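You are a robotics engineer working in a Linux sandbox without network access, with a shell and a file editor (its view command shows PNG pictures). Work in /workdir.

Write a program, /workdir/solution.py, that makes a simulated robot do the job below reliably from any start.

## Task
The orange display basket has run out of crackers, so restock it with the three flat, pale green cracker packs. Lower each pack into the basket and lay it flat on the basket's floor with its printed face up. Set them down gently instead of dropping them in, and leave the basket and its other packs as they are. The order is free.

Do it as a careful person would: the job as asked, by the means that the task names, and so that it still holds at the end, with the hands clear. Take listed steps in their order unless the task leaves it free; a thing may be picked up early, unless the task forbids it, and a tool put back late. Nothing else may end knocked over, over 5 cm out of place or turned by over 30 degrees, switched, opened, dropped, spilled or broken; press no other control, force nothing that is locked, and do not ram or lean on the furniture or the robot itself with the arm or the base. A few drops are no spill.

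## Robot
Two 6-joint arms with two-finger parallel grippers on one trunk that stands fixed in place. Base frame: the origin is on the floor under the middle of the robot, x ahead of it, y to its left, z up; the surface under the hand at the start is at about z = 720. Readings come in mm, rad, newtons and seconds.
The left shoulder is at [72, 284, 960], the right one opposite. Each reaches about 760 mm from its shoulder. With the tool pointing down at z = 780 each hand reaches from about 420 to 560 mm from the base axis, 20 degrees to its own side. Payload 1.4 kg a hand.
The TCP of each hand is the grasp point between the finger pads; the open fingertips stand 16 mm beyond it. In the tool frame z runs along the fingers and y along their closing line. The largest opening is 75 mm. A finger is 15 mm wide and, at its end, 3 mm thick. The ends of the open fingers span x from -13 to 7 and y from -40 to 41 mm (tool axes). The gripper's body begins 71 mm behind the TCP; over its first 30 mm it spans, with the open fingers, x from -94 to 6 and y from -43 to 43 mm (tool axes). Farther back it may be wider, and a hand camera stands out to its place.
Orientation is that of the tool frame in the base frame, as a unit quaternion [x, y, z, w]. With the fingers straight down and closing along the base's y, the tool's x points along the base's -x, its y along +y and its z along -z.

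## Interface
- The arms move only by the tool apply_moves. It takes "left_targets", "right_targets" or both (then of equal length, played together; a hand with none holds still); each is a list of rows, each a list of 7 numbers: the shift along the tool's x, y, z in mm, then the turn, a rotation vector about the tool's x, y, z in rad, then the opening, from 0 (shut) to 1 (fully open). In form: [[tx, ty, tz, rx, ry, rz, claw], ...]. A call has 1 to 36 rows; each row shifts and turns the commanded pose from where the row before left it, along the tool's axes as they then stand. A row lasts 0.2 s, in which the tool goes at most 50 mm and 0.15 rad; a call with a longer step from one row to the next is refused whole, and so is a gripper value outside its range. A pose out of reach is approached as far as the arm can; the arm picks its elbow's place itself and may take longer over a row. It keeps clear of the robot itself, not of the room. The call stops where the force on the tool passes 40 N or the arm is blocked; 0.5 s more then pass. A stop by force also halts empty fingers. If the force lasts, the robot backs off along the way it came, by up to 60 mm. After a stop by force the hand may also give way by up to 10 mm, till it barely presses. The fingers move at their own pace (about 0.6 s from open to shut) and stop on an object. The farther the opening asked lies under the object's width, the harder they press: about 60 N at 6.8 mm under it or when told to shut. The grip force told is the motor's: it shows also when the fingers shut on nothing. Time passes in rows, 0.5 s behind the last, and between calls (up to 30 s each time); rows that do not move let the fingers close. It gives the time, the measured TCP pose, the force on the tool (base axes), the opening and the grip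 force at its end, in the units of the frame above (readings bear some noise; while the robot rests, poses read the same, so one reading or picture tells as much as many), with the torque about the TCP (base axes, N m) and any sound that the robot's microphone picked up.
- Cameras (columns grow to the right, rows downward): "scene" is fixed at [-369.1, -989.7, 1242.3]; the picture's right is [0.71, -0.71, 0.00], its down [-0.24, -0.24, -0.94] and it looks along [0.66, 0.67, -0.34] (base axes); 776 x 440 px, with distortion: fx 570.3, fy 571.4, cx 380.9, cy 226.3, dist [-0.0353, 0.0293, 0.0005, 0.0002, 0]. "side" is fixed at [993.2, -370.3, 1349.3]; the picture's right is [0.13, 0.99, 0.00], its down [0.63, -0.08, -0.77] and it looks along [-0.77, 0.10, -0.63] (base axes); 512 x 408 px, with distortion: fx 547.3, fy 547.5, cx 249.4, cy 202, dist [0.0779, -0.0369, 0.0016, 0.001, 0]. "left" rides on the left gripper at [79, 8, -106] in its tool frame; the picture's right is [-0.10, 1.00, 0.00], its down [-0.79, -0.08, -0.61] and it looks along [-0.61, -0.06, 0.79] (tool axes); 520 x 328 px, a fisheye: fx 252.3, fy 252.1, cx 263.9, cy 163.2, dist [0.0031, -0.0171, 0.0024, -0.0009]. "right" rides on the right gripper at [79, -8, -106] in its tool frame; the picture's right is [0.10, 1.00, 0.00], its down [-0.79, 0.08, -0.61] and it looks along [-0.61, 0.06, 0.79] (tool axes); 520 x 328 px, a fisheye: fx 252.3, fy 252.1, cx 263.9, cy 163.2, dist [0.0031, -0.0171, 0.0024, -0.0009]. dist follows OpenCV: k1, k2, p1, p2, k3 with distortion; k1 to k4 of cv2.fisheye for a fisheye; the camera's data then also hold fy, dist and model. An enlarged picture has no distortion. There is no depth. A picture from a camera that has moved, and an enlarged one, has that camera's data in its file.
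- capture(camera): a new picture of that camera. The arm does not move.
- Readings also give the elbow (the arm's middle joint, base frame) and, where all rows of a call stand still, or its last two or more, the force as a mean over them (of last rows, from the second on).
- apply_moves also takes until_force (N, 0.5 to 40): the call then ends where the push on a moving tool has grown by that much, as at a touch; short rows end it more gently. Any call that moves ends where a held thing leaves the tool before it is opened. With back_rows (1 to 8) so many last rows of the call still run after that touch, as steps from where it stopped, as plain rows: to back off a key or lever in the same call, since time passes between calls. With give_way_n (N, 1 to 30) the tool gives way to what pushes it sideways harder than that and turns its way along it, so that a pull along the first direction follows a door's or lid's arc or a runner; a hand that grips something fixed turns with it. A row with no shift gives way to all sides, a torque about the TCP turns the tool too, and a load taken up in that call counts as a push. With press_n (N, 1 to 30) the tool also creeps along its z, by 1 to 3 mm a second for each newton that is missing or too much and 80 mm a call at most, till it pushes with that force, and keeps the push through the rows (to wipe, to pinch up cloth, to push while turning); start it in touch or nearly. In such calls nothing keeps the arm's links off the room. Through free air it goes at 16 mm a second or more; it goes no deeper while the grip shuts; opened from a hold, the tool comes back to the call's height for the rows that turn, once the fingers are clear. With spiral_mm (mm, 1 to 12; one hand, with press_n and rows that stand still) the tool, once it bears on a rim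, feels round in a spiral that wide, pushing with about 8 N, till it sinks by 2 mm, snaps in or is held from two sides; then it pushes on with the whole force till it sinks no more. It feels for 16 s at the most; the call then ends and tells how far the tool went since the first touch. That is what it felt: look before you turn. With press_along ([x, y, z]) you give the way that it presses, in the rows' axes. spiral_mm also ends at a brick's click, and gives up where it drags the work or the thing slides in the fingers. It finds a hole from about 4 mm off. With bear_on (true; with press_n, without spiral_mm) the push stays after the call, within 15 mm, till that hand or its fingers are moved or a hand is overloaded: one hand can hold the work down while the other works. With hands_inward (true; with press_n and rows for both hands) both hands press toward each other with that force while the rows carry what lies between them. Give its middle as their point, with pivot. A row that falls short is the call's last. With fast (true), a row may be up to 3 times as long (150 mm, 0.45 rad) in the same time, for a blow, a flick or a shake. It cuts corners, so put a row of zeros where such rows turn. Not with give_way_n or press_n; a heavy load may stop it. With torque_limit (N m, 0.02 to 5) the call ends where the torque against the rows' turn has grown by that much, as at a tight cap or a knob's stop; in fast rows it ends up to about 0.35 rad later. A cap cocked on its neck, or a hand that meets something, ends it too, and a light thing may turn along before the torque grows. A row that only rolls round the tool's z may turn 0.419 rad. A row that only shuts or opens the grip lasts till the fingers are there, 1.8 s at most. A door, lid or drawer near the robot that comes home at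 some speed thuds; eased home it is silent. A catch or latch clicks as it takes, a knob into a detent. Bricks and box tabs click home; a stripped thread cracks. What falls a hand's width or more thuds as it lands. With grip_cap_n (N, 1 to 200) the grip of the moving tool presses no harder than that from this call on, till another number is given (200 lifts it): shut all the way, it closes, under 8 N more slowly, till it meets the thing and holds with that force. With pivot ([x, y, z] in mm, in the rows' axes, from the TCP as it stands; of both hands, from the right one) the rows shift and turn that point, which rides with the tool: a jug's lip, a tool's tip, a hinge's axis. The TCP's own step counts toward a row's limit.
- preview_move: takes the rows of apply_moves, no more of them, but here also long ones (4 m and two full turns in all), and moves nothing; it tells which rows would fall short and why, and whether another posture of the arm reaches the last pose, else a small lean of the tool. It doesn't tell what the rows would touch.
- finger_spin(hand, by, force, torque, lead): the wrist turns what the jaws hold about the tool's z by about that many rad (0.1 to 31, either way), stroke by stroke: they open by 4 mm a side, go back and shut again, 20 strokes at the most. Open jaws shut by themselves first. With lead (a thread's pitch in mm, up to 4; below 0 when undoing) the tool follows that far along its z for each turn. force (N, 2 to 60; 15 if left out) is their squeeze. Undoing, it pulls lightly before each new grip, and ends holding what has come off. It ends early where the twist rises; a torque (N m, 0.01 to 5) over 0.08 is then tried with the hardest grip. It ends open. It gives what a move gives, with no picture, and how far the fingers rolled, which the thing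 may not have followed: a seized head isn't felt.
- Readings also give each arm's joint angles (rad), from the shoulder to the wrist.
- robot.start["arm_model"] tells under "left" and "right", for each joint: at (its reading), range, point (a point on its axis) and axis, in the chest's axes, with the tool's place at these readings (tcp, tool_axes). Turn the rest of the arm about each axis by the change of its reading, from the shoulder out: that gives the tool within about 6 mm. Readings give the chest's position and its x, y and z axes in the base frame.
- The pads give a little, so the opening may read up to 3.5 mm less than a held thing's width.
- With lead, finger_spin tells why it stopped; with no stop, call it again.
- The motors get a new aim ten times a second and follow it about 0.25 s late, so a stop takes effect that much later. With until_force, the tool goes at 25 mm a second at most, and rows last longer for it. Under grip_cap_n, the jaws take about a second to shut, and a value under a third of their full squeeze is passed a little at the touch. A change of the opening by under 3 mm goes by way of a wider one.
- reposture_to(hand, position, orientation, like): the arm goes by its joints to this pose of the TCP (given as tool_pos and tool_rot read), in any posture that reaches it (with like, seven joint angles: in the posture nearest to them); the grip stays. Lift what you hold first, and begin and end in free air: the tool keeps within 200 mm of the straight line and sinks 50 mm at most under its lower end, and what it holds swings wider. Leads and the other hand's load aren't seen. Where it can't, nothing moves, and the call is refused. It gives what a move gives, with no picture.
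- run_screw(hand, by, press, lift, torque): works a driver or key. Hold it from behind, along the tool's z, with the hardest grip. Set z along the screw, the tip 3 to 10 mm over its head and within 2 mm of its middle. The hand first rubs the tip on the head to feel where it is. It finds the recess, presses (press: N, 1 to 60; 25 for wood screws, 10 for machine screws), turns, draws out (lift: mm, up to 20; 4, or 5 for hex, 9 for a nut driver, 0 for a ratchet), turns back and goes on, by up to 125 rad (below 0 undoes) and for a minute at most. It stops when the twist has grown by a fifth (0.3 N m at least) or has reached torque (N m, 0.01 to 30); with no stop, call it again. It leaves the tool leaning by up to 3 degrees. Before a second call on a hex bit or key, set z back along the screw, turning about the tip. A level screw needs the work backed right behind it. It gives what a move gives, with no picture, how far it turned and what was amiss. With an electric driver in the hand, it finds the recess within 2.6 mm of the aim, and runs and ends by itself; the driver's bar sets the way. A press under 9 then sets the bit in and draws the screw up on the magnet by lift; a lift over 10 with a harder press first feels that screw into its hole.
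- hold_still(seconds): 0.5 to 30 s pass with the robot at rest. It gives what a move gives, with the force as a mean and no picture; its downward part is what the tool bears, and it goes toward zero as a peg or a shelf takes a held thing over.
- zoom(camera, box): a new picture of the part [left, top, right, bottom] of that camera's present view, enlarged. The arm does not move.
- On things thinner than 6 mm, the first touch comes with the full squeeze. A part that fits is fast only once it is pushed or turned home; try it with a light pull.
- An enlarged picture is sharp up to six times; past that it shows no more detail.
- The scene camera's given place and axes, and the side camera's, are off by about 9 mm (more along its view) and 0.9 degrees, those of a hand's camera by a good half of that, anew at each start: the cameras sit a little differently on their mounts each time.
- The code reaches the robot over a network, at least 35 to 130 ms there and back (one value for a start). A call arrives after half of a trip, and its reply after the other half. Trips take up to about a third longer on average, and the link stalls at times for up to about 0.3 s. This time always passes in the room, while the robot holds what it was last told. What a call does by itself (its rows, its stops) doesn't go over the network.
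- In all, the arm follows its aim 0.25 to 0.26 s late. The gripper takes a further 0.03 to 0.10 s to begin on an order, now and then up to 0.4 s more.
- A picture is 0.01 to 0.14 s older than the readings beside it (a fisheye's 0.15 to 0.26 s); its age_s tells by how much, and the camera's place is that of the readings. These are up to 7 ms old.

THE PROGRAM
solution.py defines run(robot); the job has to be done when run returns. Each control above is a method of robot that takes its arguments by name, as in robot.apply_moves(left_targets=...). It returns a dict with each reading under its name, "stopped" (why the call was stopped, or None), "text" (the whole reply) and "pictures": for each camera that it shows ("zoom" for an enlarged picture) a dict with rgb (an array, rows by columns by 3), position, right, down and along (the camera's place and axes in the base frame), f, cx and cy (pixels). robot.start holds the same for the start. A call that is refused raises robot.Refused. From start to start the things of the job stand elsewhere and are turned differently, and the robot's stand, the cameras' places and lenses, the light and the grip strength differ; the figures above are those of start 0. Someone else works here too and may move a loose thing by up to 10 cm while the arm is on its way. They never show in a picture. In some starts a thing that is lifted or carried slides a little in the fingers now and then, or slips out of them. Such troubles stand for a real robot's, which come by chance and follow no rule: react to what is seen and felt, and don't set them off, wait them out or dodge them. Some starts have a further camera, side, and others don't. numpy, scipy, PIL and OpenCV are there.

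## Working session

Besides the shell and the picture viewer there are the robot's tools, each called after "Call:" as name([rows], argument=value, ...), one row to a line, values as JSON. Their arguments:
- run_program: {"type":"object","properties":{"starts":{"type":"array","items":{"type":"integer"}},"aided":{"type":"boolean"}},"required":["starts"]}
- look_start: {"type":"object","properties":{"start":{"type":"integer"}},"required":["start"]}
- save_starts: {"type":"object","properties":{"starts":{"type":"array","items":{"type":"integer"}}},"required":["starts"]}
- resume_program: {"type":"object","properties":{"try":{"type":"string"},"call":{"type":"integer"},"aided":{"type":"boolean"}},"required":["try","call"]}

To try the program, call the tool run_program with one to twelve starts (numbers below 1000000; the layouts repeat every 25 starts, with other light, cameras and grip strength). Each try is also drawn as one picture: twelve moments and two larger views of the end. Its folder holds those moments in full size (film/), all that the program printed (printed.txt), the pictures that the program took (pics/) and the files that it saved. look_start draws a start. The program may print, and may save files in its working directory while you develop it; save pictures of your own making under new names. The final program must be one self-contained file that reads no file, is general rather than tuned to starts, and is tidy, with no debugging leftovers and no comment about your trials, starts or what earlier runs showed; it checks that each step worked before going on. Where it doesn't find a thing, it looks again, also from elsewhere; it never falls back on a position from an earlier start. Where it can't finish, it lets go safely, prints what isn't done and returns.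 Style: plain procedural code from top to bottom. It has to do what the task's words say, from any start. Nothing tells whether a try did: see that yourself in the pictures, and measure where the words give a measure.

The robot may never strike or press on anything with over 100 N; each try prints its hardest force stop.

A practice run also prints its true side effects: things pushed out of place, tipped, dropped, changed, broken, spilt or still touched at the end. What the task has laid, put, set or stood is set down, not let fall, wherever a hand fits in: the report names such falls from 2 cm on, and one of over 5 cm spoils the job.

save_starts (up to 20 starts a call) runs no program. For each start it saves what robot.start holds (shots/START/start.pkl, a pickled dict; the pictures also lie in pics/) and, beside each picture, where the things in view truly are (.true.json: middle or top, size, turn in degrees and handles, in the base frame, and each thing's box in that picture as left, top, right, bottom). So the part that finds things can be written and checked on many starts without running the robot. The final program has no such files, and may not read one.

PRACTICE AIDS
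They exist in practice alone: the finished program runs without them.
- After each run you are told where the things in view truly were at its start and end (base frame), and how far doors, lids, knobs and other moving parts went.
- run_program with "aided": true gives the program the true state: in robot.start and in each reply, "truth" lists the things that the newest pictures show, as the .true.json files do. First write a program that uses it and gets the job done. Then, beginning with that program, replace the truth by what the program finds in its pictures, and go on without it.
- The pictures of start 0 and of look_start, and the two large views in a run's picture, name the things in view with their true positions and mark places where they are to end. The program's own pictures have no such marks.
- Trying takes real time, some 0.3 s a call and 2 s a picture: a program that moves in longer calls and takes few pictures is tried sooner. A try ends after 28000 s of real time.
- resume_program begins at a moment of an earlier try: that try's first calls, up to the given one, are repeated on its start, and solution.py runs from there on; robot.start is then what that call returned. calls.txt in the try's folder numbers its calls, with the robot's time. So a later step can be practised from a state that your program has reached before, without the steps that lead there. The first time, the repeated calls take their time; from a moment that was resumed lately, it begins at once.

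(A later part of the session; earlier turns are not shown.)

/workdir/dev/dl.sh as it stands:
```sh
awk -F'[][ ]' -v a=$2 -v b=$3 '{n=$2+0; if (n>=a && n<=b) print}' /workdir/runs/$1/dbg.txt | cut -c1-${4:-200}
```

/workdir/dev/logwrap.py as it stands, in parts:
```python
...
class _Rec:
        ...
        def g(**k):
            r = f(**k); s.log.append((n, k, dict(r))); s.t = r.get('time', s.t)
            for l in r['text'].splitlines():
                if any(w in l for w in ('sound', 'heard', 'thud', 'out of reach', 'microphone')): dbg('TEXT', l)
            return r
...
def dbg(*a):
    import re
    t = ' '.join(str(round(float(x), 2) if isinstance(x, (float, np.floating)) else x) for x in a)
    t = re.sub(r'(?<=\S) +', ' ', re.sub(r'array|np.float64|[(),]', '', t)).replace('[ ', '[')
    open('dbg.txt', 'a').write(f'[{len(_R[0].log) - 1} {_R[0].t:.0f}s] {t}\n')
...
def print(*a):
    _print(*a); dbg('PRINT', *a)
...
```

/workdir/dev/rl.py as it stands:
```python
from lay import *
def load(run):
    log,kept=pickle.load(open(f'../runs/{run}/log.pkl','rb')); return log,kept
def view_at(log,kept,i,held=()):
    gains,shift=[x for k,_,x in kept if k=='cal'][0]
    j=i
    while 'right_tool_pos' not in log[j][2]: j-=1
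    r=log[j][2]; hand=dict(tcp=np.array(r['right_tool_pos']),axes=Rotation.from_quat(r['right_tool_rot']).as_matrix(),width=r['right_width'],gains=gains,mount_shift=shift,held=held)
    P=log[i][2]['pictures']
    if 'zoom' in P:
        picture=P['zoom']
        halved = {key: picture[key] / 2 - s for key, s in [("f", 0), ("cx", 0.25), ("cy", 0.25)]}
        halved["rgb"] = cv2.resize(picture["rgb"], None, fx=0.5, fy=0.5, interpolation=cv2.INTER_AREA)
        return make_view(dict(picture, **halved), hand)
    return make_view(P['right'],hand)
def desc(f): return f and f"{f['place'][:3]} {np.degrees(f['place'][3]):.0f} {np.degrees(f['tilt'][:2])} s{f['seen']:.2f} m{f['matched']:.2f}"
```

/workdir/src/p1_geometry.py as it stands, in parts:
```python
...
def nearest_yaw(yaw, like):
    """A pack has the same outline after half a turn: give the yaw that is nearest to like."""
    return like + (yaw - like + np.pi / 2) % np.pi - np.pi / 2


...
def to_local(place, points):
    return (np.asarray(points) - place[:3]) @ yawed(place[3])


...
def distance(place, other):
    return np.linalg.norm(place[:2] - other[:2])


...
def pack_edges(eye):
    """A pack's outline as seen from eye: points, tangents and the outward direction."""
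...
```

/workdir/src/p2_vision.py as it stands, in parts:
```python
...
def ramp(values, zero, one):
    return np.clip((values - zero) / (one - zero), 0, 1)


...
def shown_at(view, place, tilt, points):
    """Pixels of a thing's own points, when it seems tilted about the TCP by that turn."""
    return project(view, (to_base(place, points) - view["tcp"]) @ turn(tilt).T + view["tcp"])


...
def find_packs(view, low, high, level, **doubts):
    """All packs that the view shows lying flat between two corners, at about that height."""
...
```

```bash
cd /workdir && sh dev/dl.sh 025_start180 180 470 200 | head -170; cat dev/lay.py | head -40; cat dev/t19.py; cat dev/show.py
```

```text
[180 209s]     sink [-4.7 1.3 -4.6] [-2.5 0.7 2. ]
[181 209s]   home 100 [613.4 -380.2 727.5] [82.2] [-0.2 -4.8] 0.96 [51.3 -1.7 -87.9]
[182 210s]     sink [-4.9 -3.4 24.7] [2.2 -1.2 6.8]
[183 212s]     sink [0.2 -0.1 0.5] [2.4 -1.4 7.2]
[184 212s]   home 48 [612.8 -378.6 729.4] [82.2] [-0. -4.4] 0.95 [22.6 1.8 -46.5]
[185 213s]     sink [-3.6 1. -3.2] [-1.2 -0.4 4. ]
[186 213s]   home 20 None
[191 219s]   table [692.8 -329.8 721.2] 0.96 [689.5 -330. 719.6] [-0.8 -3.3] 0.92 0.87
[193 223s]   truer [689.5 -330. 719.6] [697.9 -300. 719.6] 0.77
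[193 223s] step {'pack': [689.5 -330. 720. 1.4] 'slide': 0.65 0.65 [-25. -0. 11.] [-165. -180. 0.]} False
[195 227s]     sink [-35.8 -29.7 65.7] [2.7 0.4 8.5]
[196 228s]     sink [-18.8 -15.4 32. ] [3. -0.4 8.9]
[197 230s]     sink [-4.3 1. -4.3] [-1.2 0.6 4.7]
[198 230s]   home 100 None
[203 235s]   table [692.1 -326.9 721.2] 0.99 [690.8 -330.5 719.4] [-0.5 -3.2] 0.9 0.87
[205 239s]   truer [690.8 -330.5 719.4] [696.1 -299.7 719.9] 0.76
[205 239s] step {'pack': [690.8 -330.5 720. 1.4] 'slide': 0.65 0.65 [-25. -0. 11.] [-195. -135. 0.]} False
[207 243s]     sink [-37.4 -29.8 66.2] [1.7 0.5 8.9]
[208 245s]     sink [-19.2 -14.4 30.3] [1.5 0.6 7.7]
[209 246s]     sink [0.1 -1.1 -3.1] [1.7 -0.5 4.7]
[210 246s]   home 100 [679.5 -303.8 725.2] [79.4] [0.2 -5.5] 0.88 [83.8 29. -91.7]
[215 251s]   table [692.2 -330. 721. ] 0.96 [690.9 -331. 718.5] [-0.6 -3.2] 0.92 0.86
[215 251s] step {'pack': [679.5 -303.8 720. 1.4] 'slide': 0.29 0.65 [-10. -61. 11.] [-150. -105. 0.]} False
[217 256s]     sink [-45.3 -12.2 61.4] [-3. 1.5 2.9]
[218 258s]     sink [-21.2 -8.1 32. ] [-2.1 0.1 4.6]
[219 259s]     sink [0.6 1.2 -1.2] [-1.5 1.2 3.5]
[220 259s]   home 100 [683.1 -305.8 724.7] [80.5] [1.7 -5.6] 0.89 [77.9 -3.9 -94.1]
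[221 260s]     sink [-10.8 -6.7 30.6] [4.5 -0.4 11. ]
[222 262s]     sink [-5.6 0.7 -7.8] [-1.1 0.4 3.2]
[223 262s]   home 48 [704.9 -292.4 722.2] [80.] [-0.4 -5. ] 0.79 [66.4 4.2 -42.7]
[228 268s]   table [692.7 -327.8 720.9] 0.99 [690.4 -330.6 719. ] [-0.4 -3.3] 0.91 0.87
[230 272s]   truer [690.4 -330.6 719. ] [697.7 -300. 719.3] 0.78
[230 272s] step {'pack': [690.4 -330.6 720. 1.4] 'slide': 0.25 0.65 [-10. -45. 11.] [-165. -75. 0.]} False
[232 275s]     sink [-44.6 -10.1 63.4] [-3.2 1. 2.6]
[233 277s]     sink [-19.2 -4.5 29.3] [-1.7 1.9 3.9]
[234 278s]     sink [1.1 -0.6 -0.8] [-0.6 1.3 3.2]
[235 278s]   home 100 None
[240 283s]   table [692.2 -329. 721.2] 0.96 [690.8 -330.1 719.3] [-0.6 -3.2] 0.9 0.86
[242 287s]   truer [690.8 -330.1 719.3] [691.3 -297.9 722.2] 0.8
[242 287s] step {'pack': [690.8 -330.1 720. 1.4] 'slide': -0.05 0.55 [-14. -61. 11.] [-165. -75. 0.]} False
[244 290s]     sink [-36. 1.3 64.7] [-0.5 -0.2 4.3]
[245 292s]     sink [-17.6 -0.1 27.7] [-1.1 -1. 4.1]
[246 293s]     sink [0.2 -0.2 1.2] [-0.9 -1.2 5.2]
[247 293s]   home 100 [698.8 -312.2 725.7] [83.3] [3.5 -1.5] 0.91 [68.3 18.4 -95.5]
[248 295s]     sink [-13.6 0.1 24.9] [0. -1.8 6.4]
[249 296s]     sink [2.1 -0. -0.7] [2.1 -1.8 5.7]
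[250 296s]   home 48 [695.4 -307.4 725.4] [83.2] [3.4 -1.6] 0.9 [23.7 4.5 -47.5]
[251 297s]     sink [1.2 1.8 1.6] [3.2 -0. 7.3]
[252 297s]   home 20 [709.3 -301.9 721.4] [80.9] [-1.7 -2.1] 0.75 [24.8 4.3 -25.7]
[257 304s]   table [673.1 -315.6 717. ] 0.98 [684.6 -328.3 714.6] [-0.1 -2.2] 0.9 0.87
[259 307s]   truer [684.6 -328.3 714.6] [700.6 -302.8 715.7] 0.8
[259 307s] step {'pack': [684.6 -328.3 720. 1.4] 'slide': 0.25 0.65 [-18. -61. 11.] [-150. -75. 0.]} False
[261 311s]     sink [-43.5 -9.6 63.2] [-1.7 1.5 1.7]
[262 313s]     sink [-21.2 -6.2 28.1] [-2.8 0.6 2.5]
[263 314s]     sink [3.3 -0.7 1.8] [0.5 -0.1 4.4]
[264 314s]   home 100 [691.2 -291.9 723.5] [72.8] [-5.2 -8. ] 0.84 [88.5 35.1 -98.4]
[269 319s]   table [691.1 -327.2 721.3] 0.96 [691.1 -330.1 719.3] [-0.6 -3.1] 0.9 0.87
[269 319s] step {'pack': [691.2 -291.9 720. 1.3] 'slide': 0.31 0.65 [-10. -45. 11.] [-150. -105. 0.]} False
[271 333s]     sink [-43.2 -13.7 61. ] [-1.6 1.1 2.7]
[272 334s]     sink [-22.4 -7.4 31.6] [-1.9 0.8 3.8]
[273 335s]     sink [1.2 0.5 0.2] [-0.6 1.2 4.1]
[274 335s]   home 100 [694.6 -307.3 725.2] [83.3] [3.6 -2.5] 0.89 [73.2 -15.8 -95.1]
[275 337s]     sink [-14.1 -4. 25. ] [2.4 2.7 5.5]
[276 338s]     sink [-1.3 -2.5 -0.3] [1.1 0.2 5.2]
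[277 338s]   home 48 [687.6 -295.5 727. ] [73.4] [-3.7 -7.7] 0.81 [35.5 15.3 -45.9]
[278 340s]     sink [4.4 1.6 6.2] [5.5 1.8 11.4]
[279 340s]   home 20 [699.9 -303.4 725.5] [-14.8] [3.6 -0.6] 0.66 [19.9 -11.3 -27.6]
[284 346s]   table [689.8 -326.3 721. ] 0.96 [692.6 -329.3 719.4] [-0.5 -3. ] 0.89 0.86
[286 350s]   truer [692.6 -329.3 719.4] [698.9 -300.3 718.7] 0.79
[286 350s] step {'pack': [692.6 -329.3 720. 1.4] 'slide': 0.25 0.7 [-33. -61. 11.] [-165. -75. 0.]} False
[288 354s]     sink [-48.1 -10.9 62.7] [-2.6 3.2 1.2]
[289 356s]     sink [-21.3 -7.4 29. ] [-1.3 1.7 2.5]
[290 357s]     sink [-1.5 1.7 0.2] [-2.8 3.4 2.7]
[291 357s]   home 100 [684.7 -306.4 724.6] [80.8] [1.1 -5.6] 0.91 [83.3 22.1 -95.6]
[292 359s]     sink [-13.8 -8.6 28. ] [2.8 -0.1 6.9]
[293 360s]     sink [-4.7 0.9 -4.3] [-1.8 0.8 2.6]
[294 360s]   home 48 [715.8 -304.3 727.9] [0.4] [4.7 0.9] 0.82 [75.4 -7.9 -40.4]
[299 366s]   table [690.8 -328.2 721.1] 0.99 [690.2 -330.1 719.8] [-0.6 -3.3] 0.88 0.87
[299 366s] step {'pack': [715.8 -304.3 720. 0. ] 'slide': -0.01 0.65 [-18. -61. 11.] [-90. -75. 0.]} False
[301 383s]     sink [-49.5 0.2 59.3] [-2.4 -0.5 1.3]
[302 385s]     sink [-22.2 -0.2 32.5] [-1.2 -0.8 3. ]
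[303 386s]     sink [0.8 0.1 1.4] [-0.3 -0.7 4.5]
[304 386s]   home 100 [697.2 -310. 729.7] [82.6] [3.4 -1.3] 0.89 [56.6 -5.9 -91.7]
[309 391s]   table [692.8 -329.6 721.1] 0.97 [690.7 -330.3 719.2] [-0.5 -3.2] 0.87 0.87
[309 391s] step {'pack': [697.2 -310. 720. 1.4] 'slide': 0.68 0.7 [-18. -0. 11.] [-180. -120. 0.]} False
[311 405s]     sink [-38.3 -33.9 67.1] [2. 0.7 8.1]
[312 406s]     sink [-20.6 -17.6 27.7] [1.2 -0.8 5.6]
[313 407s]     sink [-1.9 1.7 -2.5] [-0.7 0.8 3.1]
[314 407s]   home 100 [681.8 -288.3 723.3] [73.5] [-5.8 -8. ] 0.9 [86.3 24.1 -94.2]
[319 413s]   table [691.8 -328.1 721.4] 0.99 [692.8 -330.6 719.7] [-0.2 -3. ] 0.88 0.87
[319 413s] step {'pack': [681.8 -288.3 720. 1.3] 'slide': 0.32 0.7 [-25. -61. 11.] [-150. -120. 0.]} False
[321 423s]     sink [-52. -15.1 58.4] [-2. 0.4 0.2]
[322 424s]     sink [-22.7 -6.5 31.9] [0.1 2.1 1.1]
[323 425s]     sink [0.5 -0.5 2.3] [0.6 1.6 3.4]
[324 425s]   home 100 None
[324 425s] STUCK not all packs could be laid in the basket
[331 433s] cal [100. 104.1 120.4 100. 104.2 120.4] [-2.5 -6. 7.5]
[335 441s]   sight [450.9 -63.8 721.3] [268.] [3.7 -3.1] [48.7 28.5 67.4]
[338 445s]   sight [442.9 -66.1 721.9] [268.4] [5.1 -3.6] [63.2 40.1 69.1]
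[341 448s]   sight [435.9 -55.1 725.1] [267.9] [3.7 -4.4] [54.8 32.5 75. ]
[342 448s]   inside [[27.8 -42.3 -0.7] 1.57 1.0 0.87 [113.9 64.9 11.7] 1.57 0.8 1.0 [33.8 -36.3 -1.7] 1.57 1.0 0.87 [48.3 -35.6 -4.2] 1.57 1.0 0.87 [128.2 77. 1.2] 1.55 0.72 0.98]
[342 448s] basket [443.3 -61.7 720. 4.7] laid [36.7 -38.1 -2.2 1.6 121.1 71. 6.4 1.6] strays [] unseen 0
[346 453s]   table [689.8 -327.7 720.9] 1.0 [687.4 -329. 719.2] [-0.8 -3.4] 0.92 0.87
[348 457s]   truer [687.4 -329. 719.2] [697.8 -300.6 720.1] 0.76
[348 457s] step {'pack': [687.4 -329. 720. 1.4] 'slide': 0.25 0.65 [-10. -45. 11.] [-165. -75. 0.]} False
[350 461s]     sink [-43.2 -11. 62.6] [-2.6 0.4 1.2]
[351 462s]     sink [-20.7 -5.7 29.8] [-3.1 -0. 3.6]
[352 464s]     sink [1.5 -0.8 0. ] [-1.6 -0.8 3.7]
[353 464s]   home 100 [696.7 -307.5 722. ] [83.7] [3.3 -2.8] 0.92 [89.2 19.6 -98.1]
[354 465s]     sink [-19.3 -6.2 24.8] [-2.5 -2.2 3.4]
[355 466s]     sink [4.5 1.2 2.4] [2. -0.9 5.8]
[356 466s]   home 48 [701.5 -274. 725.6] [76.6] [-3.6 -5.8] 0.81 [44.9 31.1 -46.7]
[361 473s]   table [690.8 -329.7 721.2] 0.96 [689.5 -330.4 719.7] [-0.7 -3.2] 0.9 0.86
[361 473s] step {'pack': [701.5 -274. 720. 1.3] 'slide': 0.34 0.7 [-18. -61. 11.] [-165. -120. 0.]} False
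[363 481s]     sink [-46.6 -18.1 61.5] [-1.9 -0.1 2.6]
[364 483s]     sink [-25.3 -7.7 31. ] [-3.2 0.7 3.3]
[365 484s]     sink [1.6 -1. 2.4] [-1.6 -0.3 5.7]
[366 484s]   home 100 [694.6 -306.2 724.9] [83.3] [3.4 -2.7] 0.92 [65.8 -26.6 -97.5]
[371 489s]   table [688.7 -329.3 721.6] 0.99 [688.9 -330.5 720. ] [-0.7 -3.3] 0.9 0.86
[371 489s] step {'pack': [694.6 -306.2 720. 1.5] 'slide': 0.29 0.7 [-18. -61. 11.] [-165. -90. 0.]} False
[373 495s]     sink [-49.6 -12.9 62.4] [-3.4 0.8 3.4]
[374 496s]     sink [-24.4 -8.2 29.3] [-3.4 -0.1 2.5]
[375 497s]     sink [0.7 0.4 0.7] [-2.6 0.3 3.2]
[376 497s]   home 100 [705.8 -322.1 725.4] [-2.9] [6.6 1.9] 0.86 [89.6 -18.6 -95.3]
[381 502s]   table [689.7 -329. 721.3] 0.94 [688.1 -330.1 719.5] [-0.8 -3.4] 0.93 0.86
[381 502s] step {'pack': [705.8 -322.1 720. -0.1] 'slide': 0.67 0.7 [-33. 0. 11.] [-90. -90. 0.]} False
[383 508s]     sink [-40. -34.4 65.5] [0.8 -0.5 7.5]
[384 510s]     sink [-21.7 -16.7 30.7] [-0.2 -0.9 7. ]
[385 511s]     sink [-1.1 0. -2.5] [-1.3 -0.9 4.5]
[386 511s]   home 100 [679.3 -303.5 726. ] [79.1] [0.1 -5.4] 0.88 [75.7 30.3 -91.5]
[391 516s]   table [689.1 -329.3 721.3] 0.96 [687.8 -330.2 719.5] [-0.8 -3.4] 0.91 0.87
[391 516s] step {'pack': [679.3 -303.5 720. 1.4] 'slide': 0.29 0.7 [-33. -61. 11.] [-150. -105. 0.]} False
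[393 522s]     sink [-53. -13.5 60.8] [-2.4 0.3 3.5]
[394 524s]     sink [-26.1 -6.8 31.1] [-2.8 1.3 2.7]
[395 525s]     sink [0.9 -0.6 -0.1] [-1.8 0.7 2.6]
[396 525s]   home 100 [708.5 -321.6 724.4] [-3.5] [6.6 0.9] 0.85 [106.2 -24.9 -95.5]
[401 530s]   table [690.1 -328.9 721.5] 0.99 [687.5 -330.2 719.9] [-0.8 -3.5] 0.94 0.86
[401 530s] step {'pack': [708.5 -321.6 720. -0.1] 'slide': -0.03 0.65 [-10. -61. 11.] [-75. -75. 0.]} False
[403 540s]     sink [-47. 0.2 61.7] [-1.3 -0.8 3.9]
[404 541s]     sink [-24.9 4. 31.2] [-2.7 2.4 4.1]
[405 542s]     sink [0.2 -0.5 1. ] [-2.5 1.9 5.2]
[406 542s]   home 100 [698. -311.2 728.6] [82.8] [3.3 -1.5] 0.93 [65. 10.5 -92.4]
[411 548s]   table [690.2 -329.4 720.9] 0.96 [690.8 -331. 719.5] [-0.5 -3.2] 0.91 0.86
[411 548s] step {'pack': [698. -311.2 720. 1.4] 'slide': 0.68 0.7 [-25. -0. 11.] [-195. -150. 0.]} False
[413 558s]     sink [-38.6 -34.6 66.8] [2.1 -0.4 9. ]
[414 559s]     sink [-20.1 -16.2 31.1] [2.5 0.1 8.7]
[415 560s]     sink [-5. 0.1 -3.2] [-2.5 0.2 5.5]
[416 560s]   home 100 [678.8 -303.2 725.8] [79.5] [0.3 -5.5] 0.89 [78.2 15. -91. ]
[417 562s]     sink [-12.8 -14. 10.5] [-1.2 -2.3 -5.5]
[418 563s]     sink [1.4 -5. 15.5] [0.2 -7.3 10. ]
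[419 563s]   home 48 [678.2 -299.7 728.8] [79.8] [0.9 -5.3] 0.81 [44.2 7.9 -60.5]
[420 565s]     sink [-3.6 -12. 33.7] [9.8 -8.5 23.4]
[421 566s]     sink [-7.1 10.7 -16.8] [2.7 2.2 6.6]
[422 566s]   home 20 [715. -287. 733.2] [98.6] [-1.6 -1. ] 0.56 [52.1 -26.1 1.2]
[430 575s]   table [712.9 -320.5 721.9] 0.55 [723.3 -326.1 721.9] [1.7 -0. ] 0.52 1.05
[437 581s]   table [760.5 -340.2 718.4] 0.72 [744.2 -356.9 718.4] [1.4 2.9] 0.68 0.87
[439 586s]   truer [744.2 -356.9 718.4] [766.7 -324.4 721.8] 0.67
[439 586s] step {'pack': [744.2 -356.9 720. 3. ] 'slide': -0.08 0.7 [-33. -45. 11.] [-120. -45. 0.]} False
[441 590s]     sink [-37. 1.6 74.1] [5.3 -2.6 10.9]
[442 591s]     sink [-27.6 3.2 21.8] [-0.5 -1.2 6.7]
[443 592s]     sink [-0.6 -2. 15.8] [-1.1 -3.2 22.5]
[444 592s]   home 100 None
[460 610s] STUCK 1 of the packs can't be found
[466 615s] cal [100. 104.3 121.1 100. 104.4 121.3] [-2.7 -6.2 7.7]
[470 624s]   sight None
from tv import *
def things(s):
    T={}
    for f in glob.glob(f'/workdir/shots/{s}/pics/*.true.json'):
        for t in json.load(open(f))['things']: T[(t['name'],tuple(t.get('centre',t.get('top'))))]=t
    return list(T.values())
STARTS=[s if s!=2 else 27 for s in range(25)]
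if __name__=='__main__':
  for s in STARTS:
    TP,TB=truth(s); T=things(s)
    o=' '.join(f"({p[0]:.0f},{p[1]:.0f},{np.degrees(nearest_yaw(p[3],0)):.0f})" for p in sorted(TP,key=lambda p:p[0]))
    oth=' '.join(f"{t['name'][:6]}{tuple(int(v) for v in t['centre'][:2])}" for t in T if 'centre' in t and t['name'] in('spray bottle','kitchen scale'))
    print(s,f"B({TB[0]:.0f},{TB[1]:.0f},{np.degrees(TB[3]):.0f})",o,oth)
  print(sorted({(t['name'],tuple(t.get('size',()))) for s in STARTS for t in things(s)}))
from rl import *
import re
old={}; exec(open('src_v2/p1_geometry.py').read()+open('src_v2/p2_vision.py').read(),old)
num=lambda t:[float(x) for x in re.findall(r'-?\d+\.\d*',t)]
rng=np.random.default_rng(0); n=0; bad=[0,0]
for f in sorted(glob.glob(f'../runs/{sys.argv[1]}*/dbg.txt')):
    run=f.split('/')[-2]; log,kept=load(run)
    for l in open(f):
        if ']   home' in l and 'None' not in l:
            i=int(l.split()[0][1:]); x=num(l[l.index('[',2):]); ref=np.array([*x[:3],np.radians(x[3])]); v=view_at(log,kept,i)
            for _ in range(2):
                place=ref+rng.normal(0,1,4)*[6,6,6,0]; n+=1
                for k,fn in enumerate((old['find_packs'],find_packs)):
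                    F=[g for g in fn(v,place-120,place+120,place[2]) if distance(g['place'],place)<40]
                    if not F or distance(F[0]['place'],ref)>4 or abs(nearest_yaw(F[0]['place'][3],ref[3])-ref[3])>.1: bad[k]+=1; print(run,i,'new' if k else 'old',ref[:3],x[-4],desc(F[0]) if F else None)
print(n,bad)
# python3 show.py run cols scale idx|a-b ...  (pictures by log index)
from lg import *
log,kept,P=load('../runs/'+sys.argv[1]); cols=int(sys.argv[2]); sc=float(sys.argv[3]); ims=[]
for a in sys.argv[4:]:
    lo,hi=(a.split('-')*2)[:2]
    for i in P:
        if int(lo)<=i<=int(hi): ims.append(cv2.putText(cv2.resize(P[i][0]['rgb'][:,:,::-1],(520,328)),str(i),(5,320),0,.8,(0,255,255),2))
ims+=[ims[0]*0]*(-len(ims)%cols)
cv2.imwrite('a.png',cv2.resize(np.vstack([np.hstack(ims[i:i+cols]) for i in range(0,len(ims),cols)]),None,fx=sc,fy=sc,interpolation=cv2.INTER_AREA))
```

```bash
cd /workdir/dev && grep -n "def drawfit" -A14 tv.py; cat > t20.py <<'E'
from rl import *
log,kept=load(sys.argv[1]); rows=[]
for i in map(int,sys.argv[5:]):
    v=view_at(log,kept,i); place=np.array([*map(float,sys.argv[2:4]),722,float(sys.argv[4])])
    F=find_packs(v,place-120,place+120,place[2]); print(i,v['rgb'].shape,[desc(f) for f in F])
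    a=np.uint8(np.clip(v['colour'],0,255))[:,:,::-1].copy(); g=np.uint8(np.dstack([v['clear']*60,v['green']*255,v['green']*255]))
    for f in F:
        eye=to_local(f['place'],v['position']); pts=pack_edges(eye)[0]
        for p in shown_at(v,f['place'],f['tilt'],pts): cv2.circle(g,tuple(np.int32(p).tolist()),1,(0,0,255),-1)
    rows.append(cv2.resize(np.hstack([a,g]),(760,380)))
rows+=[rows[0]*0]*(len(rows)%2)
cv2.imwrite('a.png',np.vstack([np.hstack(rows[i:i+2]) for i in range(0,len(rows),2)]))
E
python3 t20.py 025_start180 685 -303 1.4 193 198 210 223 247 294
```

```text
16:def drawfit(im,view,fit,edges,col=(0,0,255)):
17-    eye=to_local(fit['place'],view['position'])
18-    for u in project(view,(to_base(fit['place'],edges(eye)[0])-view['tcp'])@turn(fit['tilt']).T+view['tcp']): cv2.circle(im,tuple(np.int32(u*16)),12,col,-1,cv2.LINE_AA,4)
19-if __name__=='__main__':
20-  ims=[]
21-  for s in (0,1,13,9):
22-    P=pics(f'../runs/005_start{s}/log.pkl'); TP,TB=truth(s)
23-    gains=table_gains([p for p in P if p[0]=='survey'][1][1]['rgb'])
24-    sh=[mount_shift_from(*p[1:4]) for p in P if p[0][:2]=='hz']; print('==',s,gains*100,sh)
25-    sh=np.median([x for x in sh if x is not None],0)
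26-    sights=[]
27-    for tag,c,p,R,w in P:
28-        v=make_view(c,p,R,w,gains,sh); t=time.time()
29-        if tag in('basket',):
30-            f=find_basket(v); sights.append((v,f))
193 (260, 260, 3) ['[ 695.6 -298.8  724.6] 77 [-1.  -3.7] s1.00 m0.86']
198 (260, 260, 3) ['[ 679.7 -303.9  725.1] 80 [ 0.3 -5.3] s1.00 m0.85']
210 (260, 260, 3) ['[ 679.2 -304.2  726.1] 80 [ 0.1 -5.4] s1.00 m0.88']
223 (260, 260, 3) ['[ 705.1 -291.8  721.2] 80 [-0.4 -5.5] s0.94 m0.81']
247 (260, 260, 3) ['[ 698.8 -312.1  726.1] 83 [ 3.5 -1.4] s1.00 m0.91']
294 (260, 260, 3) ['[ 716.4 -304.   726.8] 0 [4.9 0.7] s0.94 m0.82']
```

View /workdir/dev/a.png

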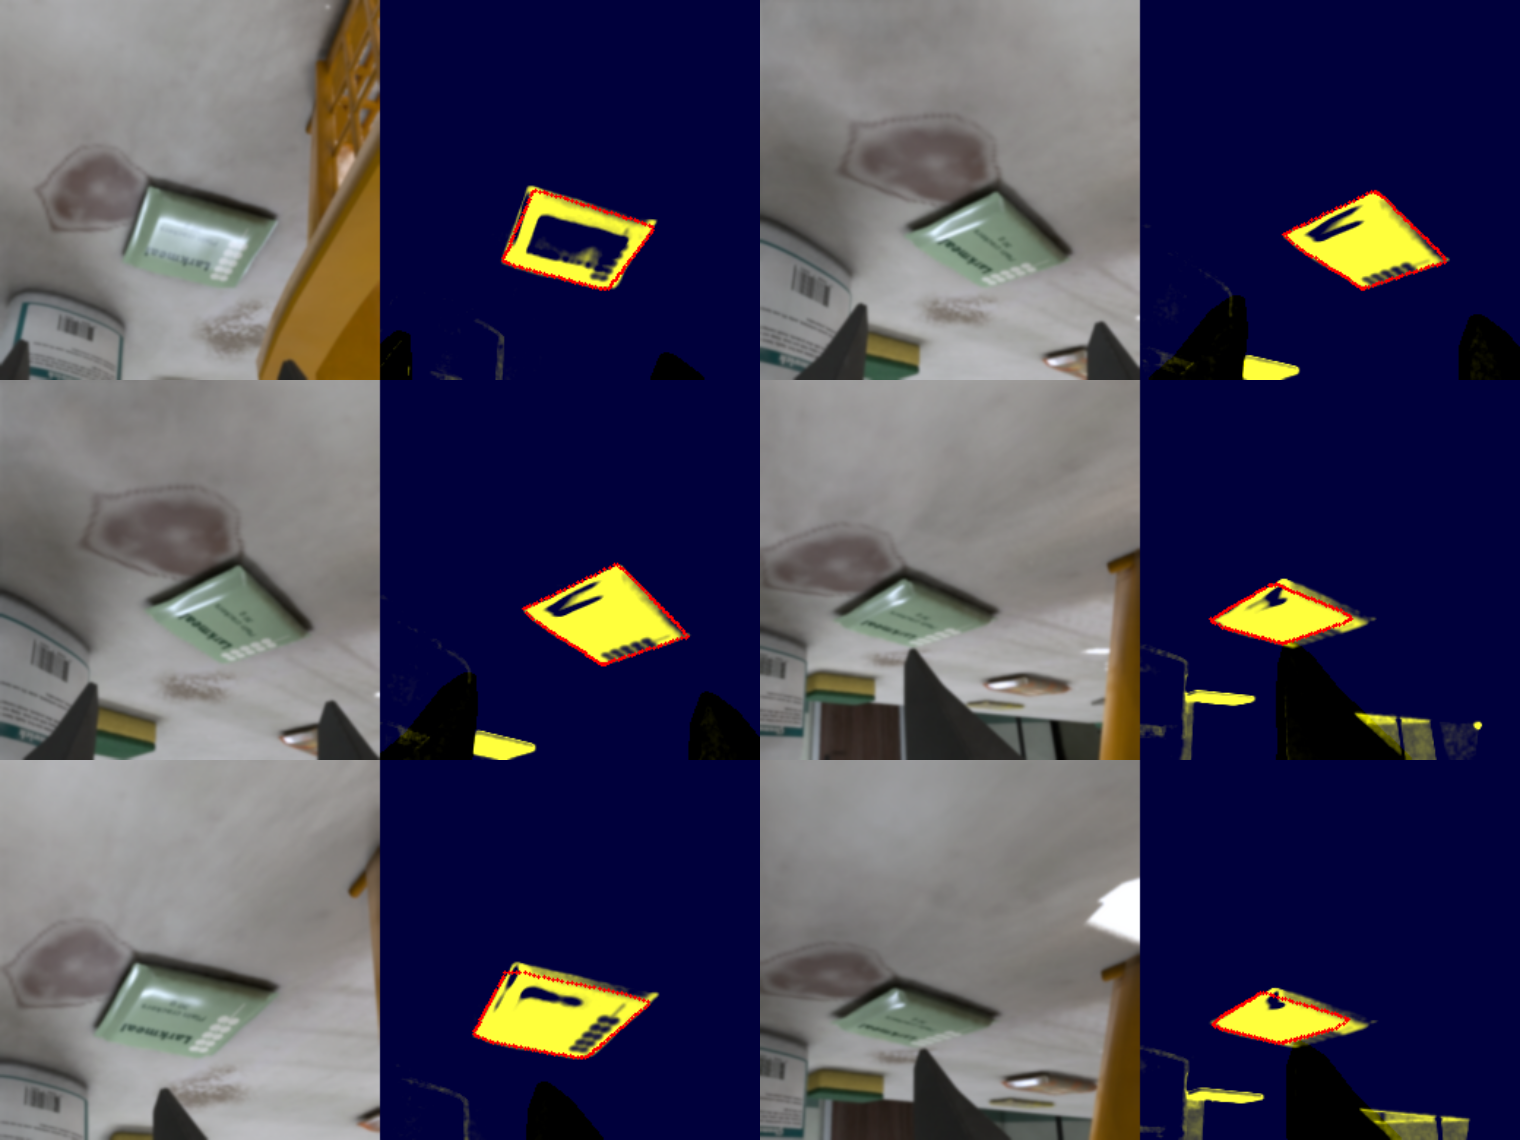

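```bash
cd /workdir/dev && cat > t21.py <<'E'
from rl import *
log,kept=load('025_start180')
np.set_printoptions(linewidth=220,precision=0)
for i,col,r0,r1 in [(223,125,135,190),(247,135,132,212),(223,100,128,190),(193,120,125,205)]:
    v=view_at(log,kept,i); c=v['colour'][r0:r1:2,col]; R,G,B=c.T
    print(i); print(' G ',np.int32(G)); print(' oR',np.int32((G-R)/(G+10)*100)); print(' oB',np.int32((G-B)/(G+10)*100)); print(' m ',np.int32(v['green'][r0:r1:2,col]*100))
rows=[]
for i in (193,223,247,294):
    v=view_at(log,kept,i); R,G,B=cv2.split(v['colour'])
    a=np.uint8(np.clip(v['colour']*1.4,0,255))[:,:,::-1]
    f=lambda x: cv2.applyColorMap(np.uint8(np.clip(x*1000+64,0,255)),cv2.COLORMAP_JET)
    rows.append(cv2.resize(np.hstack([x[110:220,30:220] for x in (a,f((G-R)/(G+10)),f((G-B)/(G+10)))]),None,fx=2.4,fy=2.4))
cv2.imwrite('a.png',np.vstack(rows))
E
python3 t21.py
```

```text
223
 G  [121 106  71  47  30  36  56  73  81  96 114 127 131 132 133 137 141 144 157 181 186 167 168 171 171 172 178 181]
 oR [-1 -1 -1 -3 -3  0  5  7  7  8 10 12 12 12 12 12 12 12  8  3  2  1  0  0  0 -1  0  0]
 oB [ 0  1  4  5 10 15 17 17 18 16 15 13 13 14 13 13 13 12  8  3  2  1  0  0  0 -1 -1  0]
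 m  [  0   0   0   0   0   0  36  56  55  66  87 100 100 100 100 100 100 100  66  21  17   4   0   0   0   0   0   0]
247
 G  [145 143 137 115  68  46  33  34  58  72  82 103 123 137 146 164 188 195 175 157 149 132 117 133 149 151 151 153 155 162 194 192 192 195 167 164 170 174 177 179]
 oR [ 0  0  0  0 -1 -3 -1  1  6  7  7  9 12 12 11 10  8  8 10 11 12 14 15 14 12 12 13 13 13 10  3  3  4  4 11 12  3  0  0  0]
 oB [ 0  0  0  0  3  5  8 14 16 18 18 15 13 11  8  4  0 -1  3  8 10 11 12 11 11 12 12 11 11  9  2  2  3  3 10 11  2 -2 -3 -3]
 m  [  0   0   0   0   0   0   0   0  49  56  62  79 100 100  95  68   8   0  54  97 100 100 100 100 100 100 100 100 100  86  25  27  29  31  94 100  24   0   0   0]
223
 G  [ 73  54  38  23  56 119 129 127 126 126 144 167 144 142 143 145 143 125 140 148 148 149 139 105 143 158 165 174 165 140 122]
 oR [-3 -4 -3  0 10 12 12 12 12 12 11 10 12 13 13 13 13 15 13 13 13 13 14 18 14 13 11  3  0 -2 -1]
 oB [ 5  7  8 14 15 11 11 11 10 10  7  3  9 12 12 12 13 13 12 13 13 13 12 15 12 11 10  2 -1  0  0]
 m  [  0   0   0   0  73 100 100 100 100 100  94  54 100 100 100 100 100 100 100 100 100 100 100 100 100 100  97  25   0   0   0]
193
 G  [ 88  60  46  42  66  85 107 125 130 135 141 153 179 221 241 218 200 185 196 197 194 191 189 187 175 152 133 150 155 154 155 157 156 152 156 161 163 165 166 167]
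 oR [ 0 -2 -1  2  8  9 10 11 12 12 12 11  9  7  7  8  8  8  8  8  8  8  9  9  9 10 11 12 12 13 13 13  7  1  0  0  0  0  0  0]
 oB [ 1  3  4 10 15 15 13 12 12 11 10  7  1 -3 -5 -3 -3 -4 -2 -1 -1  0  0  0  0 -1  0  7 10 12 12 12  6  0 -1 -1  0 -1 -1  0]
 m  [  0   0   0   5  63  74  89  99 100 100 100  94  24   0   0   0   0   0   0   0   0   0   4   9   0   0  12 100 100 100 100 100  59   0   0   0   0   0   0   0]
```

View /workdir/dev/a.png

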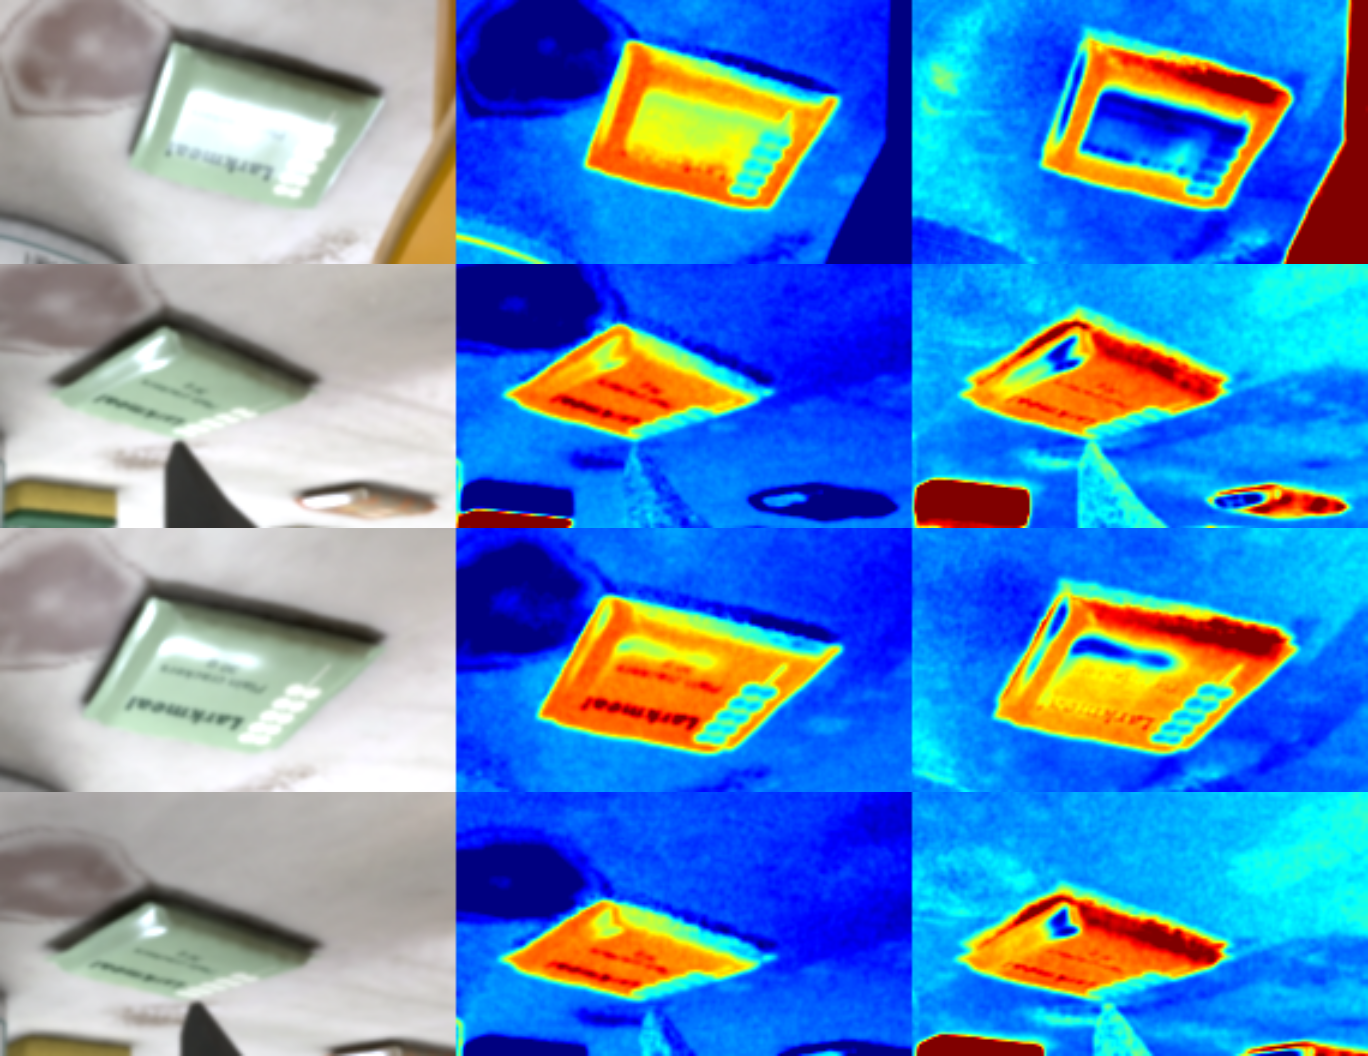

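```bash
cd /workdir/dev && ls ../runs | sed 's/_.*//' | uniq -c | tail -12; cat tv.py | head -15; cat > t22.py <<'E'
# build cache of homing sequences
from rl import *
import re
num=lambda t:[float(x) for x in re.findall(r'-?\d+\.\d*',t)]
S=[]
for f in sorted(glob.glob('../runs/0*/dbg.txt')):
    run=f.split('/')[-2]
    if int(run[:3])<17: continue
    try: log,kept=load(run)
    except Exception as e: print(run,e); continue
    if not any(k=='cal' for k,_,_ in kept): continue
    seq=[]
    for l in open(f):
        if '] step' in l:
            if seq: S.append((run,seq))
            seq=[]
        if ']   home' in l and 'None' not in l:
            i=int(l.split()[0][1:]); x=num(l[l.index('[',2):]); ref=np.array([*x[:3],np.radians(x[3])]); v=view_at(log,kept,i)
            v.pop('green'); v['colour']=np.float16(v['colour']); seq.append((i,ref,v))
    if seq: S.append((run,seq))
print(len(S),sum(len(s) for _,s in S)); pickle.dump(S,open('/tmp/homes.pkl','wb'))
E
time python3 t22.py; ls -la /tmp/homes.pkl; free -g
```

```text
      2 012
      1 015
      3 016
     10 017
      1 018
      1 019
     12 020
     10 021
      4 022
      3 023
      4 024
     10 025
import pickle,sys,time,json,glob
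exec(open('../src/p1_geometry.py').read()+open('../src/p2_vision.py').read()+open('../src/p3_planning.py').read())
np.set_printoptions(precision=1,suppress=True,linewidth=200)
def truth(s):
    T={}
    for f in glob.glob(f'/workdir/shots/{s}/pics/*.true.json'):
        for t in json.load(open(f))['things']: T[(t['name'],tuple(t.get('centre',t.get('top'))))]=t
    return [np.array([*t['centre'][:2],720,np.radians(t['yaw'])]) for t in T.values() if t['name']=='cracker pack'],[np.array([*t['top'][:2],720,np.radians(t['yaw'])]) for t in T.values() if t['name']=='orange display basket'][0]
def pics(path):
    out=[]
    for tag,r,_ in pickle.load(open(path,'rb')):
        if 'right_tool_pos' in r: last=r
        c=r['pictures'].get('right') or (r['pictures'].get('zoom') if tag[:2] in('hz','zr') else None)
        if c is not None: out.append((tag,c,np.array(last['right_tool_pos']),Rotation.from_quat(last['right_tool_rot']).as_matrix(),last['right_width']))
    return out
303 785
-rw-r--r-- 1 agent agent 531132525 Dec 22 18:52 /tmp/homes.pkl
               total        used        free      shared  buff/cache   available
Mem:               3           0           1           0           2           3
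Swap:              0           0           0
real	0m19.154s
user	0m4.629s
sys	0m3.212s
```

```bash
cd /workdir/dev && cat > t23.py <<'E'
from rl import *
cv2.setNumThreads(1)
def greenness(c,k):
    red, green, blue = cv2.split(c)
    oR, oB = (green - red) / (green + 10), (green - blue) / (green + 10)
    rest=ramp(np.maximum(oR, oB), 0.55, 0.4) * ramp(green, 35, 60)
    mix=0.7*oR+0.3*oB
    if k==0: return ramp(np.minimum(oR, 0.02 + 1.4 * oB), 0.01, 0.12)*rest
    if k==1: return ramp(np.min([2*oR,mix,0.02+1.4*oB],axis=0), 0.01, 0.11)*rest
    if k==2: return ramp(np.min([2*oR,mix],axis=0), 0.015, 0.10)*rest
    if k==3: return ramp(np.minimum(oR, 0.02 + 1.4 * oB), 0.02, 0.085)*rest
    if k==4: return ramp(np.min([2*oR,mix],axis=0), 0.02, 0.085)*rest
if __name__=='__main__':
  S=pickle.load(open('/tmp/homes.pkl','rb'))
  for k in map(int,sys.argv[1:]):
    R=[]; t=time.time()
    for run,seq in S:
        fs=[]
        for i,ref,v in seq:
            c=np.float32(v['colour']); w=dict(v,colour=c,green=greenness(c,k))
            F=[g for g in find_packs(w,ref-120,ref+120,ref[2]) if distance(g['place'],ref)<55]
            fs.append((i,ref,F[0] if F else None))
        R.append((run,fs))
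    pickle.dump(R,open(f'/tmp/res{k}.pkl','wb')); print(k,time.time()-t)
E
cat > t24.py <<'E'
from rl import *
for k in sys.argv[1:]:
  R=pickle.load(open(f'/tmp/res{k}.pkl','rb'))
  for name,sel in (('rest',lambda r:r!='025_start180'),('180',lambda r:r=='025_start180')):
    m=[];J=[];none=0;B=[]
    for run,fs in R:
        if not sel(run): continue
        for i,ref,f in fs:
            if f: m.append(f['matched']/f['seen']); B.append(f['place'][:3]-ref[:3])
            else: none+=1
        for (i,_,a),(j,_,b) in zip(fs,fs[1:]):
            if a and b: J.append([distance(a['place'],b['place']),abs(a['place'][2]-b['place'][2]),np.degrees(abs(nearest_yaw(a['place'][3],b['place'][3])-b['place'][3])),np.degrees(np.linalg.norm(a['tilt']-b['tilt']))])
    J=np.array(J)
    print(k,name,'none',none,'m %.3f p5 %.2f'%(np.mean(m),np.percentile(m,5)),'med',np.median(J,0),'p90',np.percentile(J,90,0),'max',J.max(0),'flips',(J[:,2]>20).sum(),'bias',np.mean(B,0))
E
export OMP_NUM_THREADS=1 OPENBLAS_NUM_THREADS=1; (python3 t23.py 0 1 4 & python3 t23.py 2 3; wait); python3 t24.py 0 1 2 3 4
```

```text
2 57.02444529533386
3 54.44465231895447
0 57.75650882720947
1 55.05902576446533
4 55.546311140060425
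0 rest none 0 m 0.986 p5 0.94 med [1.5 0.4 0.1 0.3] p90 [3.6 1.6 0.4 0.9] max [39.8  8.2 87.3  7.7] flips 3 bias [ 0. -0. -0.]
0 180 none 0 m 0.882 p5 0.73 med [6.5 1.5 0.4 1.4] p90 [21.7  5.6 54.5  5.7] max [27.3  8.8 89.1 12.8] flips 2 bias [-1.5 -2.5  1.1]
1 rest none 0 m 0.987 p5 0.95 med [1.4 0.5 0.1 0.3] p90 [3.3 1.5 0.3 0.9] max [39.6  7.7 86.6  7.7] flips 1 bias [-0.5 -0.3  0.7]
1 180 none 0 m 0.928 p5 0.84 med [3.2 1.5 0.2 0.6] p90 [16.   3.4 85.2  5. ] max [16.9  3.9 85.7  5.8] flips 3 bias [-9.  -2.   2.1]
2 rest none 0 m 0.988 p5 0.95 med [1.3 0.5 0.1 0.3] p90 [3.4 1.4 0.3 0.8] max [39.5 10.5  4.8  8.5] flips 0 bias [-0.7 -0.4  0.9]
2 180 none 0 m 0.936 p5 0.88 med [3.  1.5 0.1 0.6] p90 [12.3  3.1 58.7  3.8] max [14.4  3.7 85.   7.4] flips 2 bias [-10.   -1.8   2.5]
3 rest none 0 m 0.987 p5 0.95 med [1.4 0.5 0.1 0.3] p90 [3.5 1.5 0.3 0.8] max [39.4 10.6 86.   7.8] flips 1 bias [-0.5 -0.3  0.9]
3 180 none 0 m 0.882 p5 0.76 med [3.5 1.5 0.4 0.7] p90 [14.7  4.  56.2  5.5] max [16.6  4.3 88.  10.5] flips 2 bias [-8.1 -1.4  2.1]
4 rest none 0 m 0.987 p5 0.95 med [1.3 0.5 0.1 0.3] p90 [3.4 1.4 0.3 0.8] max [39.4 10.4  4.8  8.6] flips 0 bias [-0.9 -0.5  1.2]
4 180 none 0 m 0.937 p5 0.87 med [2.8 1.5 0.2 0.5] p90 [11.9  3.  58.5  3.8] max [14.6  3.5 85.   7.8] flips 2 bias [-10.4  -1.9   3. ]
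```

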